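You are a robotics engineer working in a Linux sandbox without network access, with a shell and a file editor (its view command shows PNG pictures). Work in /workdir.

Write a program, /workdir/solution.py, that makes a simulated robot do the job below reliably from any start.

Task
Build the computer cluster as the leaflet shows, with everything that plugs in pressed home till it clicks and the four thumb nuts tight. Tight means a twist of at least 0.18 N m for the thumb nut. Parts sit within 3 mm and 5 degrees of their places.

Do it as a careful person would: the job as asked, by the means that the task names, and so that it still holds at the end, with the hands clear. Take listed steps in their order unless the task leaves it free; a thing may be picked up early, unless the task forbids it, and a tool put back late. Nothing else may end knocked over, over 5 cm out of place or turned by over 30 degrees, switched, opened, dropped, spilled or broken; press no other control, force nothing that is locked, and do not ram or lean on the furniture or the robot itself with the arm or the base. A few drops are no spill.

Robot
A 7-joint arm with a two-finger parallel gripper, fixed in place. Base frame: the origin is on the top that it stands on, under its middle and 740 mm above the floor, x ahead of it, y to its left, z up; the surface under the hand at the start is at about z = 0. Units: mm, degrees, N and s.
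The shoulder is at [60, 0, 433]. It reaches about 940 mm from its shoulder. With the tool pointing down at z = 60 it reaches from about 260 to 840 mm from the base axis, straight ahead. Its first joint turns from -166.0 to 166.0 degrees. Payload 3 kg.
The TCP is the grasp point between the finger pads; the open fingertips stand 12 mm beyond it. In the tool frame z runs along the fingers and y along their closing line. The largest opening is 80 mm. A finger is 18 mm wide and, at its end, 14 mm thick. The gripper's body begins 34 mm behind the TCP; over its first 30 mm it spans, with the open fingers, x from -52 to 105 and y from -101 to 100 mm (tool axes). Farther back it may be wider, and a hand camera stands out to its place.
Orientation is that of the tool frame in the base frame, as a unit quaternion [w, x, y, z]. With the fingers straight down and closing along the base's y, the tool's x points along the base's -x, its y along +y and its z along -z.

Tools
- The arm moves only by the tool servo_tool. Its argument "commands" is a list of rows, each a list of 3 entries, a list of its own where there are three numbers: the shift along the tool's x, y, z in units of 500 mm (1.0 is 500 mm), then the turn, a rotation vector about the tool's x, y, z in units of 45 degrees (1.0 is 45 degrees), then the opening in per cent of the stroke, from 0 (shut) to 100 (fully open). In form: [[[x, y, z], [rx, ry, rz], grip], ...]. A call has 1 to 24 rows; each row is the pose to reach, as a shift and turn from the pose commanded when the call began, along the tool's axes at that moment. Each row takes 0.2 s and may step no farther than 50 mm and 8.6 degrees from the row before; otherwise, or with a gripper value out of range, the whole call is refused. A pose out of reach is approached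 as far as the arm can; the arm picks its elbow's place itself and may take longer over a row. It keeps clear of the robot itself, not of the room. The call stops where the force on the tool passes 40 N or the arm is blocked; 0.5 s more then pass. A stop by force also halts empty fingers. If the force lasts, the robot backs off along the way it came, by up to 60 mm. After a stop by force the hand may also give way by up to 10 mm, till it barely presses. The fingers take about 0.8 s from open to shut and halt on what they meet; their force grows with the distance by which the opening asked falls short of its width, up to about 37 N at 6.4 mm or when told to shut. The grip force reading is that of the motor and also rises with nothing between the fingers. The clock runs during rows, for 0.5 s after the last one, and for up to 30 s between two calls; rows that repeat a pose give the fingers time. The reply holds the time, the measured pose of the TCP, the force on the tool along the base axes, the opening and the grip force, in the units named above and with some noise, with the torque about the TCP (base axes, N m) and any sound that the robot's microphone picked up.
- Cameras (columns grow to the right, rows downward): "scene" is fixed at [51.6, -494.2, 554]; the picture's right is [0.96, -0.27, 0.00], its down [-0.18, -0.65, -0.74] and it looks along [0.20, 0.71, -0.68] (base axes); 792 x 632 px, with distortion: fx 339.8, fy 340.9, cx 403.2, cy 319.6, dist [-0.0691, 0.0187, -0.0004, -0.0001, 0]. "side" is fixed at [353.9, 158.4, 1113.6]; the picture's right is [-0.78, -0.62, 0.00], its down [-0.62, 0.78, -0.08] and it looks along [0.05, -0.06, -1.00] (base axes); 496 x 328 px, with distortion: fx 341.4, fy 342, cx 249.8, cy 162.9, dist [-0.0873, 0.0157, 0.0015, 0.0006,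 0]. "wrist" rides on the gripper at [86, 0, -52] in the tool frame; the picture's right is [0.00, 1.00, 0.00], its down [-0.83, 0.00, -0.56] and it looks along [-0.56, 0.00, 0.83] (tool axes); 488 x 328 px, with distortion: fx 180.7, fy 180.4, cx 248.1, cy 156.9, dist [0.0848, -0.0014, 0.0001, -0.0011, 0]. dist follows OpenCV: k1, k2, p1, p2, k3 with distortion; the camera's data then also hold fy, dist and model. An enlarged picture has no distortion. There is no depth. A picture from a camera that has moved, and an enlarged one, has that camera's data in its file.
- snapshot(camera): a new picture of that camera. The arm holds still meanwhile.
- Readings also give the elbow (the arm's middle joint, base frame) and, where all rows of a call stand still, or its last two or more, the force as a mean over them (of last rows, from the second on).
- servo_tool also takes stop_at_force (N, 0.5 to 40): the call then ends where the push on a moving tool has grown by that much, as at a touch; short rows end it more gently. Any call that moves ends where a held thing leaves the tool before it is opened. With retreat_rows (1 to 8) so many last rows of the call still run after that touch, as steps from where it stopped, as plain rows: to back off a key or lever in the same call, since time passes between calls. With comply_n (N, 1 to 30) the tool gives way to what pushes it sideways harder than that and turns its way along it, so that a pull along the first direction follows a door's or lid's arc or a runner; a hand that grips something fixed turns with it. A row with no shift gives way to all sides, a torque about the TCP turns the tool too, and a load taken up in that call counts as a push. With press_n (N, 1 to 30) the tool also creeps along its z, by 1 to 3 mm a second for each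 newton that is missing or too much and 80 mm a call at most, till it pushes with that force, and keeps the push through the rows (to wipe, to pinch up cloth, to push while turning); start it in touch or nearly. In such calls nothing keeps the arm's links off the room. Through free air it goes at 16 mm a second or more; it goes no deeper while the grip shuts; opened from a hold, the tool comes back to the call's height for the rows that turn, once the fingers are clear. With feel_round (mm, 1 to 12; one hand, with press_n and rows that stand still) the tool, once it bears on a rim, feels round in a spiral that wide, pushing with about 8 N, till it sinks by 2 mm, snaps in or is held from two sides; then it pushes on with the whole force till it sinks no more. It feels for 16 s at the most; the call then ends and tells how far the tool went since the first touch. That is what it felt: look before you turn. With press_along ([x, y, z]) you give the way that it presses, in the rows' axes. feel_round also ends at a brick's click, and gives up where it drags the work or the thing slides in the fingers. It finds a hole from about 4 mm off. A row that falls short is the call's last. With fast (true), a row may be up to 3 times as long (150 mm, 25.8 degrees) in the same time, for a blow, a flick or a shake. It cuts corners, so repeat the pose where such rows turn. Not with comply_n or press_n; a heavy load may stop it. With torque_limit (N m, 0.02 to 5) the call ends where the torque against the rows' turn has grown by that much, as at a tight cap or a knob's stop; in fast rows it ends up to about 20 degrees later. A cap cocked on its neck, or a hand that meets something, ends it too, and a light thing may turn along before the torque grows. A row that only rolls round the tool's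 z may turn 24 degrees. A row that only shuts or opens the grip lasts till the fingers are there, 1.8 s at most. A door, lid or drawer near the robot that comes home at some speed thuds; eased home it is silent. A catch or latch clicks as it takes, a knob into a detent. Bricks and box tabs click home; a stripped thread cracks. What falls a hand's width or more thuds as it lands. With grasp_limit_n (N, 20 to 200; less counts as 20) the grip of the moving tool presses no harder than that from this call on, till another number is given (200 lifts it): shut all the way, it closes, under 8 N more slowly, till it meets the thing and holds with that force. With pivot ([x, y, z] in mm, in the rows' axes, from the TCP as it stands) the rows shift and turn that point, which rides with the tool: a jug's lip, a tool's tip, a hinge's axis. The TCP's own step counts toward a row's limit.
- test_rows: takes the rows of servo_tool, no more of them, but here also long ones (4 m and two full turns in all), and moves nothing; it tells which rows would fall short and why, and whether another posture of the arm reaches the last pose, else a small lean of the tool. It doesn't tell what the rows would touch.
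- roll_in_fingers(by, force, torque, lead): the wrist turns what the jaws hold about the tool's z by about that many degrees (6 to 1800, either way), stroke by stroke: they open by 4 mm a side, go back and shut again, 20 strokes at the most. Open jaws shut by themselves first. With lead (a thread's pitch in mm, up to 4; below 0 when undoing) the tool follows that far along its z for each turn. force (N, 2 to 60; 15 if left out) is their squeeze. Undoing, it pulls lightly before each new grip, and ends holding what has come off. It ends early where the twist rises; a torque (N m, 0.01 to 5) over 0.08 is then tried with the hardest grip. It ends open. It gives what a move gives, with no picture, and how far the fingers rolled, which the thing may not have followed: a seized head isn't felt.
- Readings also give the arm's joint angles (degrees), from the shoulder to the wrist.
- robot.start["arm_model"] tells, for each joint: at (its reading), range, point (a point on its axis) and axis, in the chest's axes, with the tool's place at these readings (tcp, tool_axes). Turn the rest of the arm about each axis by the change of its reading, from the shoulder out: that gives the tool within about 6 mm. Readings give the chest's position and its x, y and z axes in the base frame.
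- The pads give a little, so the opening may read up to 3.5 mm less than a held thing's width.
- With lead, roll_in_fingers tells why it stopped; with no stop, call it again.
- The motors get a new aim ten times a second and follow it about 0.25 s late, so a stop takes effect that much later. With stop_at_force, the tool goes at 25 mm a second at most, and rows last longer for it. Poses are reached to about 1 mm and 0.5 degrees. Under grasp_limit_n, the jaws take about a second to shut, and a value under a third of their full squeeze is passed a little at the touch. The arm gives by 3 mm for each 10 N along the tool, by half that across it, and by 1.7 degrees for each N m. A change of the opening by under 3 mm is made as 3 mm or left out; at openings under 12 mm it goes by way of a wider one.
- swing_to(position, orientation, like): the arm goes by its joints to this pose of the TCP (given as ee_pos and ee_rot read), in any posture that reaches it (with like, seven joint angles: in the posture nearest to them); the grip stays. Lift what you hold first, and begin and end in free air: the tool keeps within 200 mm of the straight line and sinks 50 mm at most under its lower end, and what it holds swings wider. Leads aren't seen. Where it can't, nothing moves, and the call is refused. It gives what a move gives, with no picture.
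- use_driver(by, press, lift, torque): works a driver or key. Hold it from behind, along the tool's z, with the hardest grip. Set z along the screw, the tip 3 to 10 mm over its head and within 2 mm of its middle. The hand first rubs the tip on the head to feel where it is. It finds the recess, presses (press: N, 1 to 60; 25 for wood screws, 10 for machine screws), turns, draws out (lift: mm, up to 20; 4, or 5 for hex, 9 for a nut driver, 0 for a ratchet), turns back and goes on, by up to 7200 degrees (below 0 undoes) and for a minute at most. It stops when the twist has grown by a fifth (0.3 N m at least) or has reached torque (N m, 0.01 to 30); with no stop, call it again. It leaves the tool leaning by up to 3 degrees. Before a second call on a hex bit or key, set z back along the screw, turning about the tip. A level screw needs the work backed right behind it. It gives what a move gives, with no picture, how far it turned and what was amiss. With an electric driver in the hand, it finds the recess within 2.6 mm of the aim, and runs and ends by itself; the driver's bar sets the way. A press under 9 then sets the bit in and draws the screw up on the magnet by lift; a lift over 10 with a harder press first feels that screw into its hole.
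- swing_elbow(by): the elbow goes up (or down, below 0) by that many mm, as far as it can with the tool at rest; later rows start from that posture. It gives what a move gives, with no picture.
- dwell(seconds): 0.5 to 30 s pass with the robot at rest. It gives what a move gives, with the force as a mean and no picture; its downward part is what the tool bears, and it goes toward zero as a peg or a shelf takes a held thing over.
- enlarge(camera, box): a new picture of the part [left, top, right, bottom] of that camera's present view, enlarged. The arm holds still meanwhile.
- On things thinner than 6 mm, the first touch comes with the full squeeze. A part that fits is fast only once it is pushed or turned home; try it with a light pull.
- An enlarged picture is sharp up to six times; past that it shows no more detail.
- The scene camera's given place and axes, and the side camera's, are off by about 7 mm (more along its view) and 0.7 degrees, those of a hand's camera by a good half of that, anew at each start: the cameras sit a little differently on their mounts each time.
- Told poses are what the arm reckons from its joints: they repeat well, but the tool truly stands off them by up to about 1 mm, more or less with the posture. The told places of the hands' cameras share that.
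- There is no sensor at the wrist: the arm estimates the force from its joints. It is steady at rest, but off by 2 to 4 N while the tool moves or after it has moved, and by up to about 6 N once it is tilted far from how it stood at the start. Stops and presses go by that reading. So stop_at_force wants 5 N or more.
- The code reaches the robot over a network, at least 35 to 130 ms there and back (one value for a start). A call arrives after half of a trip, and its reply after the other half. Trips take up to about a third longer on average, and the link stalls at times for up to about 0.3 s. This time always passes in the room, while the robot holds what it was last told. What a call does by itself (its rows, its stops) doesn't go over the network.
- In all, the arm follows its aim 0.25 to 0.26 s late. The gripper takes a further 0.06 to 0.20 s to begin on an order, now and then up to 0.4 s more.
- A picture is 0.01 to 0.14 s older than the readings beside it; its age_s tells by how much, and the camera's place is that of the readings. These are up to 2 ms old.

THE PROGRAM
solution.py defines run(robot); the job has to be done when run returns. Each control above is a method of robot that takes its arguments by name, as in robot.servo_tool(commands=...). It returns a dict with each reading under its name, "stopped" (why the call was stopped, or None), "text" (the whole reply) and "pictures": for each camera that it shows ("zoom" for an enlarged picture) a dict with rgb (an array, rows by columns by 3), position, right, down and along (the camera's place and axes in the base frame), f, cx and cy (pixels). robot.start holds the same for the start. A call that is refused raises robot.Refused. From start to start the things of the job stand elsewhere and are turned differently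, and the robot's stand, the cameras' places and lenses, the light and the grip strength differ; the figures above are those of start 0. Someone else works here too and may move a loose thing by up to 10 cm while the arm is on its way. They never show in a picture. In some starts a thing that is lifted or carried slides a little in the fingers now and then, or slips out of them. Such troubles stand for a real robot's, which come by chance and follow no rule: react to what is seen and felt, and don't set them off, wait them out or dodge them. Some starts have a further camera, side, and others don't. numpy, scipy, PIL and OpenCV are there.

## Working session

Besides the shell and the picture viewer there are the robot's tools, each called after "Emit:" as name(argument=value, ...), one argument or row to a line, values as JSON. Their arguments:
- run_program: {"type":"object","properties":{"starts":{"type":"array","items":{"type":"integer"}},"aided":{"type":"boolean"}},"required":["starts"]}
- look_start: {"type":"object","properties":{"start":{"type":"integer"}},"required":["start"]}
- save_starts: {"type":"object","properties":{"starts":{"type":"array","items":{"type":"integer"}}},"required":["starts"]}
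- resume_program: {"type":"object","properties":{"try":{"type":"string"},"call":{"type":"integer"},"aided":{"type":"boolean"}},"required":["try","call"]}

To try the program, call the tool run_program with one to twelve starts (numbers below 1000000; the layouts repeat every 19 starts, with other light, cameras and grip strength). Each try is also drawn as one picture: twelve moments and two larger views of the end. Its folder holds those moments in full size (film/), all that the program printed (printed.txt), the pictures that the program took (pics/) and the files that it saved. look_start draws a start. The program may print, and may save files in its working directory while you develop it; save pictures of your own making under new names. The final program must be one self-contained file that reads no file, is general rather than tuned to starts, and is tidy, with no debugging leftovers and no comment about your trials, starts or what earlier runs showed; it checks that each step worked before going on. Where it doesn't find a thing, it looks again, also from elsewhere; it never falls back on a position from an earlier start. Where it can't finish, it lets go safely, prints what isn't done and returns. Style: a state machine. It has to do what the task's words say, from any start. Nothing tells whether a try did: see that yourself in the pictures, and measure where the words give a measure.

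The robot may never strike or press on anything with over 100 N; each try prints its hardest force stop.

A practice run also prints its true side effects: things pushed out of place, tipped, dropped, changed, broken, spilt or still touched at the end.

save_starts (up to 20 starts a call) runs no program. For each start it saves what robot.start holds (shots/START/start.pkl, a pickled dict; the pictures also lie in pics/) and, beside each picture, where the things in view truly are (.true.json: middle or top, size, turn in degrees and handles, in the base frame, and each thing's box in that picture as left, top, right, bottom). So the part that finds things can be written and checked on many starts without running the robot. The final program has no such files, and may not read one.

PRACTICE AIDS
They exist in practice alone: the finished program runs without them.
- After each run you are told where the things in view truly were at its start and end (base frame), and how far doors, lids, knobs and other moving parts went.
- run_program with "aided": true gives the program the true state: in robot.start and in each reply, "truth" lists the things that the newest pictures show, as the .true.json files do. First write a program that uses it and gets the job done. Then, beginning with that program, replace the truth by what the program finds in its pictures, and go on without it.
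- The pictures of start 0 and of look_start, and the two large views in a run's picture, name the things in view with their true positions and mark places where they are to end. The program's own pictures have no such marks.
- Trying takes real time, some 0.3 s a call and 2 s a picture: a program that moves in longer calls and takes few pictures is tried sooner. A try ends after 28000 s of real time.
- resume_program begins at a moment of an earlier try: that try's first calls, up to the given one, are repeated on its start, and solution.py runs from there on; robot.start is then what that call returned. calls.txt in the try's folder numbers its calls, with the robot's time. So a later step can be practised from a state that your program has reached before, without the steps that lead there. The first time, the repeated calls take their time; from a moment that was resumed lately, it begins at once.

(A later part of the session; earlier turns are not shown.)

```bash
cd /workdir/dev; cat p6_plan.py; cat build.py; ls -a
```

```text
# ----------------------------------------------------------------------------- grips and moves

HALF_TURNS = [UPRIGHT, turn(EZ, 180)]
SPINS = [turn(EZ, yaw) for yaw in range(0, 360, 30)]
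ALIKE = {"fuse": HALF_TURNS, "deck": HALF_TURNS, "nut": SPINS, "spacer": SPINS}

# the blocks by which things can be held, each with the axis along which the jaws close
HOLDS = {
    "card": [(MODELS["red"].solids[0], 1), (MODELS["red"].solids[0], 2), (MODELS["red"].solids[1], 1),
             (Solid((-3.7, 12.2), (-18, 18), (4, 35.8)), 0)],
    **{kind: [(body, 0), (body, 1), (Solid((tab.lo[0], tab.hi[0]), (-8, 8), (tab.lo[2], body.hi[2])), 2)]
       for kind in ("drive", "power", "fuse") for body, tab in [MODELS[kind].solids[:2]]},
    "spacer": [(Solid((-3, 3), (-7.5, 7.5), (0, 60)), 1)], "nut": [(Solid((-3, 3), (-12.7, 12.7), (5, 16)), 1)],
    "board": [(solid, 0) for solid in MODELS["board"].solids if solid.colour in ("blue", "yellow")],
    "deck": [(MODELS["deck"].solids[0], axis) for axis in (0, 1)],
}
PLAY, CLOSEST, HOVER = 3.5, 1.0, 50.0
IN_THE_WAY = 5.0
CAMERA = np.array([86.0, 0.0, -52.0])


def alike(kind):
    return np.array(ALIKE.get(kind, [UPRIGHT]))


def guises(thing):
    """The poses that a thing may as well be said to have. Round things get a level y axis."""
    at = thing.at
    if thing.kind in ("spacer", "nut"):
        at = at @ turn(EZ, heading(at[2, :2]))
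    ends = [at, at @ shift(z=60) @ turn(EX, 180)] if thing.kind == "spacer" else [at]
    return np.vstack([end @ alike(thing.kind) for end in ends if end[2, 2] > -0.5 or len(ends) == 1])


class Grips:
    """Ways to hold a thing: the tool's poses in its frame, the widths held, costs, and a number for each direction."""

    def __init__(self, tools, widths, costs, families):
        self.tools, self.widths, self.costs, self.families = (np.array(v) for v in (tools, widths, costs, families))

    def only(self, rows):
        return Grips(self.tools[rows], self.widths[rows], self.costs[rows], self.families[rows])


def grips_of(kind, ends):
    """The grips on a kind of thing that come from above at each end of a move.

    Good ones cover much of a block's face and lie near the thing's middle.
    """
    pad, found = lattice(spread(-9, 9, 2.5), [0], spread(-5.5, FINGERTIP, 2.5)), []
    ups = [np.vstack([site.poses[:, 2, :3] for site in sites]) for sites in ends]
    for (block, axis), tilt in itertools.product(HOLDS["card" if kind in CARD_COLOURS else kind], range(0, 360, 5)):
        frame, half = pose(block.middle, np.roll(AXES, axis - 1, 0)), np.roll(block.half, 1 - axis)
        hand = frame @ turn(EY, tilt)
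        if any((up @ hand[:3, 2]).min() > -np.cos(np.radians(sites[0].steepest)) for up, sites in zip(ups, ends)):
            continue
        tip, ticks = carry(turn(EY, tilt), [(-9, 0, FINGERTIP), (9, 0, FINGERTIP)]), []
        for k in (0, 2):  # from where the fingertips nearly reach the block's far side
            way, step = np.sign(tip[:, k].sum()), np.clip(half[k] / 4, 1.2, 3.5)
            deepest = half[k] - 1.6 - (way * tip[:, k]).max() if abs(tip[:, k].mean()) > 5 and half[k] > 3 else 0
            ticks.append((way or 1) * deepest + step * np.arange(-24, 25))
        places = lattice(ticks[0], [0], ticks[1])
        places = places[(np.abs(places) < half + 12).all(1)]
        points = places[:, None] + carry(turn(EY, tilt), pad)
        touch = (0.5 + (half - np.abs(points))[..., ::2] / 2.4).clip(0, 1).prod(-1)
        area = touch.mean(1) * 18 * 17.5
        centres = np.einsum("np,npa->na", touch, points) / (touch.sum(1, keepdims=True) + 1e-6)
        lever = np.linalg.norm(carry(frame, centres) - MODELS[kind].middle, axis=1)
        astray = np.linalg.norm(centres - points.mean(1), axis=1)
        cost, good = 60 / (area + 1) + (lever / 30) ** 2 + (astray / 14) ** 2, area > 14
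        for side in HALF_TURNS[:1 if kind in ALIKE else 2]:
            tools = np.tile(np.float32(hand @ side), (good.sum(), 1, 1))
            tools[:, :3, 3] = carry(frame, places[good])
            found.append((tools, np.full(len(tools), 2 * half[1]), cost[good], np.full(len(tools), len(found))))
    return Grips(*map(np.concatenate, zip(*found))) if found else None


def way_up(tools):
    """The direction in which the fingers leave a thing: as nearly upward as runs along their pads."""
    return unit(EZ - tools[..., :3, 1] * tools[..., 2, 1:2])


def tightness(gap, blocked=np.inf):
    return np.where(gap < CLOSEST, blocked, np.exp(-np.maximum(gap - CLOSEST, 0) / 2.5))


class Site:
    """Somewhere for a thing to be: poses in a host's frame or on the table, and how deep it goes in there."""

    def __init__(self, use, host, poses, depth=0.0, cost=0.0):
        self.use, self.host, self.local, self.depth, self.cost = use, host, np.array(poses), depth, cost
        self.steepest, self.easy_tilt = (32, 17) if use == "goal" else (68, 65)

    @property
    def poses(self):
        return self.host.at @ self.local if self.host else self.local


class End:
    """One end of a move: what each grip costs in each pose of the thing there, as far as that has been checked."""

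    def __init__(self, room, thing, sites, grips, near):
        self.room, self.thing, self.grips, self.near = room, thing, grips, near
        self.sites = [site for site in sites for _ in site.local]
        self.poses = np.vstack([site.poses for site in sites])
        self.plain = np.array([self.plain_cost(site, at) for site, at in zip(self.sites, self.poses)], np.float32)
        self.tight, self.effort = np.full_like(self.plain, -1), np.full_like(self.plain, 0.45)
        self.cost = self.plain
        self.blockers, self.postures = {}, {}
        self.others = [other for other in room.but(thing) if other.distance(self.poses[:, :3, 3]).min() < 200]

    def plain_cost(self, site, at):
        """What the hand's tilt and its nearness to the table cost."""
        rows = np.float32(at[2]) @ self.grips.tools
        tilt, cost = np.degrees(np.arccos(np.clip(-rows[:, 2], -1, 1))), np.full(len(rows), np.inf)
        for width in np.unique(self.grips.widths):
            fit = (tilt < site.steepest) & (self.grips.widths == width)
            floor = (rows[fit, :3] @ hand_at(round(width + 2 * PLAY, 1)).corners.T).min(1, initial=1e3) + rows[fit, 3]
            cost[fit] = site.cost + tightness(floor) + (tilt[fit] / site.easy_tilt) ** 2
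        return cost

    def least_costs(self, guess):
        """Each grip's cost in its best pose; guess stands for the clearance of directions that weren't looked at."""
        self.cost = self.plain + np.where(self.tight < 0, np.float32(guess), self.tight) + self.effort
        return self.cost.min(0)

    def paths(self, places, rows):
        """The tool's poses from above down to the grip."""
        tools = self.poses[places] @ self.grips.tools[rows]
        rise = np.array([self.sites[k].depth for k in places])[:, None] + HOVER
        paths = np.repeat(tools[:, None], 5, 1)
        paths[..., :3, 3] += (rise * [1, 0.55, 0.28, 0.1, 0])[..., None] * way_up(tools)[:, None]
        return paths

    def gaps(self, place, row):
        """How near the hand and the thing come to each other thing on the way."""
        path, site, model = self.paths([place], [row])[0], self.sites[place], self.thing.model
        opening, others = round(self.grips.widths[row] + 2 * PLAY, 1), self.others
        gaps = {other: gap.min() for other, gap in self.room.hand_gaps(path, opening, others, 12).items()}
        if site.use != "here":
            others = [other for other in others if other.loose or site.use == "table"]
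            for other, gap in self.room.load_gaps(model, path @ inverse(self.grips.tools[row]), others, 12).items():
                gaps[other] = min(gaps.get(other, FAR), gap.min())
        gaps = {other: gap - (other.doubt if other else 0) for other, gap in gaps.items()}
        own = hand_at(opening).distance(carry(inverse(path[2:]) @ self.poses[place], model.shell)).min()
        return {**gaps, self.thing: own if own < PLAY - 0.5 else FAR}

    def check_clearance(self, rows):
        """Checks some grips; the others of their direction can have at most as much more room as they lie apart."""
        new = [key for key in zip(self.cost[:, rows].argmin(0), rows) if key not in self.blockers]
        for place, row in new:
            kin = np.flatnonzero(self.grips.families == self.grips.families[row])
            off = np.linalg.norm(self.grips.tools[kin, :3, 3] - self.grips.tools[row, :3, 3], axis=1)
            gaps = self.gaps(place, row)
            movable = [other for other in gaps if other not in (None, self.thing) and other.loose]
            least = sum(tightness(gap + off, IN_THE_WAY if other in movable else np.inf) for other, gap in gaps.items())
            self.tight[place, kin] = np.maximum(self.tight[place, kin], least + 0.25)
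            self.tight[place, row] = least[kin == row][0]
            self.blockers[place, row] = [other for other in movable if gaps[other] < CLOSEST]
        return len(new)

    def check_reach(self, rows):
        keys = zip(self.cost[:, rows].argmin(0), self.grips.families[rows])
        new = {key: row for key, row in zip(keys, rows) if key not in self.postures}
        if new:
            paths = self.paths([place for place, _ in new], list(new.values()))
            for (place, family), path, q, cost in zip(new, paths, *self.room.follow(paths[:, ::2], self.near)):
                mouth = carry(self.poses[place], (self.sites[place].depth - 6) * EZ + lattice([-4, 4], [-8, 8], [8]))
                screens = [other for other in self.others if other.kind not in FURNITURE]
                blind = self.room.hidden(mouth, carry(path[2], CAMERA), screens).mean() if self.sites[place].host else 0
                self.postures[place, family] = q
                self.effort[place, self.grips.families == family] = 0.4 * cost + 1.5 * blind
        return len(new)

    def stop(self, row):
        """The best way to use this grip, or None if that has yet to be checked."""
        place = self.cost[:, row].argmin()
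        q, blockers = self.postures.get((place, self.grips.families[row])), self.blockers.get((place, row))
        return None if q is None or blockers is None else Stop(self.sites[place], self.poses[place], q, blockers)


Stop = namedtuple("Stop", "site at q blockers")
Move = namedtuple("Move", "cost grip width stops")


def plan(room, thing, ends, near, limit=np.inf, grips=None):
    """The cheapest grip that works at each end of a move; an end is a list of sites. None if none costs under limit."""
    grips = all(ends) and (grips or grips_of(thing.kind, ends))
    if not grips:
        return None
    for sites in ends:
        grips = grips.only(np.isfinite(End(room, thing, sites, grips, near).plain.min(0)))
    ends = [End(room, thing, sites, grips, near) for sites in ends]
    for tries in range(400):
        hopeful = grips.costs + sum(end.least_costs(0.3) for end in ends)
        total = grips.costs + sum(end.least_costs(0.3 + tries / 60) for end in ends)
        rows = np.flatnonzero(hopeful < limit)
        rows = rows[np.argsort(total[rows])]
        if not len(rows):
            break
        best, stops = rows[0], [end.stop(rows[0]) for end in ends]
        if all(stops):
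            return Move(total[best], np.float64(grips.tools[best]), grips.widths[best], stops)
        leaders = rows[np.sort(np.unique(grips.families[rows], return_index=True)[1])]
        if not any(end.check_clearance(leaders[:1]) for end in ends):
            any(end.check_reach(leaders[:12]) for end in ends)
    return None


def holders(room, thing):
    """The empty holders for a plug-in part."""
    places = {"drive": DRIVE_HOLDERS, "power": [POWER_HOLDER], "fuse": [FUSE_HOLDER]}.get(thing.kind, CARD_HOLDERS)
    return [Site("holder", tray, [shift(*place, HOLDER_TOP) @ side for side in HALF_TURNS], 7, 2.5)
            for tray in room.of("power tray" if len(places) == 1 else "card tray") for place in places if thing.kind in PLUGS]


def free_spots(room, thing, cost=0.0):
    """Sites on the bare table where a thing is easy to take again: its top towards the robot, if it lies."""
    places = room.places(25, 40 + thing.model.radius)
    out = (places - room.chain.shoulder) * [1, 1, 0]
    marks = places + 10 * EZ - np.multiply.outer([0, 70], unit(out))
    space = np.min([other.distance(marks + height * EZ).min(0) for other in room.but(thing) for height in (0, 70)], axis=0)
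    space = np.minimum(space, room.wall_gap(places) - 100) - thing.model.radius
    worth = 10 + np.minimum(space, 90) / 20 - np.abs(np.linalg.norm(out, axis=1) - 480) / 120
    worth -= np.linalg.norm(places - thing.middle, axis=1) / 500
    rests = [rest for k, rest in enumerate(rests_of(thing.kind)) if k == 0 or abs(rest[2, 2]) < 0.5]
    yaws = (-50, 0, 50) if thing.kind not in FURNITURE else (0, 90, 180, 270)
    return [Site("table", None, [resting(thing.model, turn(EZ, heading(-out[k]) - heading(rest[:, 2]) + yaw) @ rest, places[[k]])[0]
                                 for yaw in yaws], cost=cost + 2.5 * (rest is not rests[0]))
            for k in peaks(places[:, None], worth * (space > 10), 150, 2) for rest in rests]


def next_move(room, thing, goals, near, grips=None):
    """The move that gets a thing on its way to one of the goals: there, into a holder or to a better spot.

    Without goals it only gets out of the way. With grips it is in the hand already.
    """
    start = [] if grips else [[Site("here", None, guises(thing))]]
    detour = {"fuse": 9, "drive": 7}.get(thing.kind, 6 if thing.kind in PLUGS else 3.5) + 2 * thing.moves
    best = None
    for sites in (goals, holders(room, thing) if goals and not thing.site else []):
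        best = plan(room, thing, start + [sites], near, best.cost if best else 20, grips) or best
    if not best or best.cost > detour + 1:
        best = plan(room, thing, start + [free_spots(room, thing, detour)], near, best.cost if best else 30, grips) or best
    return best


import glob,sys,os,re
os.chdir(os.path.dirname(os.path.abspath(__file__)))
src=''.join(open(f).read() for f in sorted(glob.glob('p[0-9]_*.py')))
if 'final' in sys.argv: src=re.sub(r'(?m)^ *(log|keep|mark)\(.*\n','',src)
else:
    for extra in sys.argv[1:]+['x_log.py']: src+='\n\n'+open(extra).read()
open('../solution.py','w').write(src.rstrip()+'\n')
compile(src,'solution.py','exec'); print(len(src.splitlines()),'lines')
.
..
build.py
calib0.py
devlib.py
exp_lib.py
grid.py
kin0.py
leaflet.png
meas.py
p0_base.py
p1_models.py
p2_vision.py
p3_search.py
p4_body.py
p5_room.py
p6_plan.py
p7_arm.py
p8_eyes.py
p9_job.py
shape.py
sheet.py
t_all.py
t_big.py
t_close.py
t_dbg.py
t_plan.py
t_search.py
t_show.py
t_sim.py
t_tune.py
x8.npy
x_log.py
x_survey.py
x_wide.py
```

```bash
cd /workdir/dev; python3 build.py; nproc; free -m; df -h /workdir | tail -1; ls ../runs | tail -12
```

```text
1871 lines
2
               total        used        free      shared  buff/cache   available
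Mem:            3984         328        3707          13         143        3655
Swap:              0           0           0
/dev/vda        252G  3.2G   78G   4% /
009_start5
009_start6
009_start7
009_start8
010_start1
010_start10
010_start11
010_start12
010_start14
010_start15
010_start4
010_start9
```

Emit:
run_program(
  starts=[4,9,10,12],
)

```text
start 4: the program ran to its end; ended at 393 s after 334 calls; force stops 0; side effects: cl node blue is still touched; picture: runs/011_start4/film.png
truly, at the start (base frame, mm): carrier board middle [249.0, 664.0, 6.0], turned -87.0 degrees; spacer tube middle [481.0, 121.0, 30.0], turned -179.0 degrees; spacer tube middle [492.0, 208.0, 30.0], turned 84.0 degrees; spacer tube middle [292.0, -174.0, 30.0], turned -13.0 degrees; spacer tube middle [415.0, 159.0, 34.0], turned 108.0 degrees; fan deck middle [235.0, 84.0, 12.0], turned -106.0 degrees; red computer card middle [367.0, 765.0, 8.0], turned -159.0 degrees; plug-in drive middle [474.0, 579.0, 11.0], turned -30.0 degrees; yellow computer card middle [489.0, 677.0, 15.0], turned 146.0 degrees; plug-in drive middle [282.0, 606.0, 16.0], turned 93.0 degrees; blue computer card middle [483.0, 507.0, 8.0], turned -5.0 degrees; plug-in drive middle [171.0, 352.0, 5.0], turned 16.0 degrees; purple computer card middle [531.0, 674.0, 8.0], turned 146.0 degrees; plug-in drive middle [440.0, 416.0, 5.0], turned -30.0 degrees; power module middle [561.0, 66.0, 10.0], turned -2.0 degrees; plug-in fuse middle [350.0, -132.0, 3.0], turned -131.0 degrees
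truly, at the end (base frame, mm): carrier board middle [282.0, 350.0, 22.0], turned -90.0 degrees; spacer tube middle [481.0, 121.0, 30.0], turned -179.0 degrees; spacer tube middle [492.0, 208.0, 30.0], turned 84.0 degrees; spacer tube middle [292.0, -174.0, 30.0], turned -13.0 degrees; spacer tube middle [415.0, 159.0, 34.0], turned 108.0 degrees; fan deck middle [235.0, 84.0, 12.0], turned -106.0 degrees; red computer card middle [304.0, 418.0, 45.0], turned -90.0 degrees; plug-in drive middle [474.0, 579.0, 11.0], turned -30.0 degrees; yellow computer card middle [489.0, 677.0, 15.0], turned 146.0 degrees; plug-in drive middle [75.0, 525.0, 5.0], turned -142.0 degrees; blue computer card middle [200.0, 700.0, 58.0], turned -145.0 degrees; plug-in drive middle [171.0, 352.0, 5.0], turned 16.0 degrees; purple computer card middle [531.0, 674.0, 8.0], turned 146.0 degrees; plug-in drive middle [440.0, 416.0, 5.0], turned -30.0 degrees; power module middle [561.0, 66.0, 10.0], turned -2.0 degrees; plug-in fuse middle [350.0, -132.0, 3.0], turned -131.0 degrees

start 9: the program ran to its end; ended at 221 s after 215 calls; force stops 0; side effects: cl carrier is still touched; picture: runs/011_start9/film.png
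truly, at the start (base frame, mm): carrier board middle [224.0, 361.0, 6.0], turned -100.0 degrees; spacer tube middle [302.0, -303.0, 30.0], turned 158.0 degrees; spacer tube middle [385.0, -160.0, 34.0], turned 104.0 degrees; spacer tube middle [352.0, -434.0, 30.0], turned 179.0 degrees; spacer tube middle [443.0, -233.0, 34.0], turned -34.0 degrees; fan deck middle [169.0, -254.0, 12.0], turned -111.0 degrees; red computer card middle [525.0, 308.0, 8.0], turned 47.0 degrees; plug-in drive middle [152.0, 373.0, 6.0], turned 170.0 degrees; yellow computer card middle [503.0, 457.0, 8.0], turned -160.0 degrees; plug-in drive middle [432.0, 84.0, 5.0], turned 140.0 degrees; blue computer card middle [437.0, 139.0, 8.0], turned -100.0 degrees; plug-in drive middle [286.0, 241.0, 5.0], turned 148.0 degrees; purple computer card middle [412.0, 459.0, 8.0], turned 141.0 degrees; plug-in drive middle [386.0, 198.0, 5.0], turned 10.0 degrees; power module middle [573.0, -308.0, 10.0], turned -26.0 degrees; plug-in fuse middle [291.0, -408.0, 3.0], turned -160.0 degrees
truly, at the end (base frame, mm): carrier board middle [225.0, 361.0, 56.0], turned -100.0 degrees; spacer tube middle [352.0, -434.0, 30.0], turned 179.0 degrees; fan deck middle [169.0, -254.0, 12.0], turned -111.0 degrees; red computer card middle [525.0, 308.0, 8.0], turned 47.0 degrees; plug-in drive middle [76.0, 424.0, 5.0], turned 38.0 degrees; yellow computer card middle [503.0, 457.0, 8.0], turned -160.0 degrees; plug-in drive middle [432.0, 84.0, 5.0], turned 140.0 degrees; blue computer card middle [437.0, 139.0, 8.0], turned -100.0 degrees; plug-in drive middle [50.0, 524.0, 5.0], turned 41.0 degrees; purple computer card middle [412.0, 459.0, 8.0], turned 141.0 degrees; plug-in drive middle [386.0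, 198.0, 5.0], turned 10.0 degrees; power module middle [573.0, -308.0, 10.0], turned -26.0 degrees; plug-in fuse middle [291.0, -408.0, 3.0], turned -160.0 degrees; thumb nut middle [406.0, -47.0, 8.0], turned -31.0 degrees; thumb nut middle [477.0, -3.0, 8.0], turned 77.0 degrees; thumb nut middle [542.0, -204.0, 8.0], turned -76.0 degrees

start 10: the program ran to its end; ended at 192 s after 183 calls; force stops 0; side effects: cl carrier is still touched; picture: runs/011_start10/film.png
truly, at the start (base frame, mm): carrier board middle [161.0, 365.0, 6.0], turned -50.0 degrees; spacer tube middle [275.0, -323.0, 30.0], turned -113.0 degrees; spacer tube middle [312.0, -128.0, 30.0], turned 94.0 degrees; spacer tube middle [466.0, -430.0, 30.0], turned 50.0 degrees; spacer tube middle [286.0, -261.0, 30.0], turned 138.0 degrees; fan deck middle [134.0, -232.0, 12.0], turned -98.0 degrees; red computer card middle [390.0, 78.0, 8.0], turned -17.0 degrees; plug-in drive middle [299.0, 348.0, 5.0], turned -124.0 degrees; yellow computer card middle [451.0, 198.0, 16.0], turned 91.0 degrees; plug-in drive middle [365.0, 494.0, 5.0], turned -2.0 degrees; blue computer card middle [443.0, 151.0, 8.0], turned 150.0 degrees; plug-in drive middle [619.0, 372.0, 5.0], turned 154.0 degrees; purple computer card middle [460.0, 44.0, 8.0], turned 20.0 degrees; plug-in drive middle [171.0, 261.0, 7.0], turned -153.0 degrees; power module middle [409.0, -44.0, 10.0], turned -39.0 degrees; plug-in fuse middle [284.0, -380.0, 3.0], turned 83.0 degrees
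truly, at the end (base frame, mm): carrier board middle [161.0, 365.0, 56.0], turned -50.0 degrees; spacer tube middle [275.0, -323.0, 30.0], turned -113.0 degrees; spacer tube middle [312.0, -128.0, 30.0], turned 94.0 degrees; spacer tube middle [466.0, -430.0, 30.0], turned 50.0 degrees; spacer tube middle [286.0, -261.0, 30.0], turned 138.0 degrees; fan deck middle [134.0, -232.0, 12.0], turned -98.0 degrees; red computer card middle [390.0, 78.0, 8.0], turned -17.0 degrees; plug-in drive middle [299.0, 348.0, 5.0], turned -124.0 degrees; yellow computer card middle [451.0, 198.0, 16.0], turned 91.0 degrees; plug-in drive middle [365.0, 494.0, 5.0], turned -2.0 degrees; blue computer card middle [443.0, 151.0, 8.0], turned 150.0 degrees; plug-in drive middle [619.0, 372.0, 5.0], turned 154.0 degrees; purple computer card middle [460.0, 44.0, 8.0], turned 20.0 degrees; plug-in drive middle [75.0, -526.0, 5.0], turned -138.0 degrees; power module middle [409.0, -44.0, 10.0], turned -39.0 degrees; plug-in fuse middle [284.0, -380.0, 3.0], turned 83.0 degrees

start 12: the program ran to its end; ended at 140 s after 141 calls; force stops 0; side effects: cl carrier is still touched; picture: runs/011_start12/film.png
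truly, at the start (base frame, mm): carrier board middle [135.0, 343.0, 6.0], turned -8.0 degrees; spacer tube middle [355.0, -183.0, 34.0], turned -26.0 degrees; spacer tube middle [399.0, -21.0, 30.0], turned 137.0 degrees; spacer tube middle [434.0, -132.0, 34.0], turned -115.0 degrees; spacer tube middle [347.0, -387.0, 30.0], turned -45.0 degrees; fan deck middle [188.0, -249.0, 12.0], turned -62.0 degrees; red computer card middle [392.0, 125.0, 8.0], turned -43.0 degrees; plug-in drive middle [276.0, 320.0, 5.0], turned -70.0 degrees; yellow computer card middle [316.0, 210.0, 8.0], turned 46.0 degrees; plug-in drive middle [458.0, 244.0, 7.0], turned -77.0 degrees; blue computer card middle [281.0, 414.0, 8.0], turned 174.0 degrees; plug-in drive middle [247.0, 232.0, 5.0], turned -89.0 degrees; purple computer card middle [463.0, 136.0, 8.0], turned 65.0 degrees; plug-in drive middle [452.0, -24.0, 5.0], turned -133.0 degrees; power module middle [539.0, -276.0, 10.0], turned -59.0 degrees; plug-in fuse middle [609.0, -210.0, 3.0], turned -16.0 degrees
truly, at the end (base frame, mm): carrier board middle [135.0, 343.0, 56.0], turned -7.0 degrees; spacer tube middle [355.0, -183.0, 34.0], turned -26.0 degrees; spacer tube middle [399.0, -21.0, 30.0], turned 137.0 degrees; spacer tube middle [434.0, -132.0, 34.0], turned -115.0 degrees; spacer tube middle [347.0, -387.0, 30.0], turned -45.0 degrees; fan deck middle [188.0, -249.0, 12.0], turned -62.0 degrees; red computer card middle [392.0, 125.0, 8.0], turned -43.0 degrees; plug-in drive middle [276.0, 320.0, 5.0], turned -70.0 degrees; yellow computer card middle [316.0, 210.0, 8.0], turned 46.0 degrees; plug-in drive middle [458.0, 244.0, 7.0], turned -77.0 degrees; blue computer card middle [281.0, 414.0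, 8.0], turned 174.0 degrees; plug-in drive middle [247.0, 232.0, 5.0], turned -89.0 degrees; purple computer card middle [463.0, 136.0, 8.0], turned 65.0 degrees; plug-in drive middle [452.0, -24.0, 5.0], turned -133.0 degrees; power module middle [539.0, -276.0, 10.0], turned -59.0 degrees; plug-in fuse middle [609.0, -210.0, 3.0], turned -16.0 degrees
```

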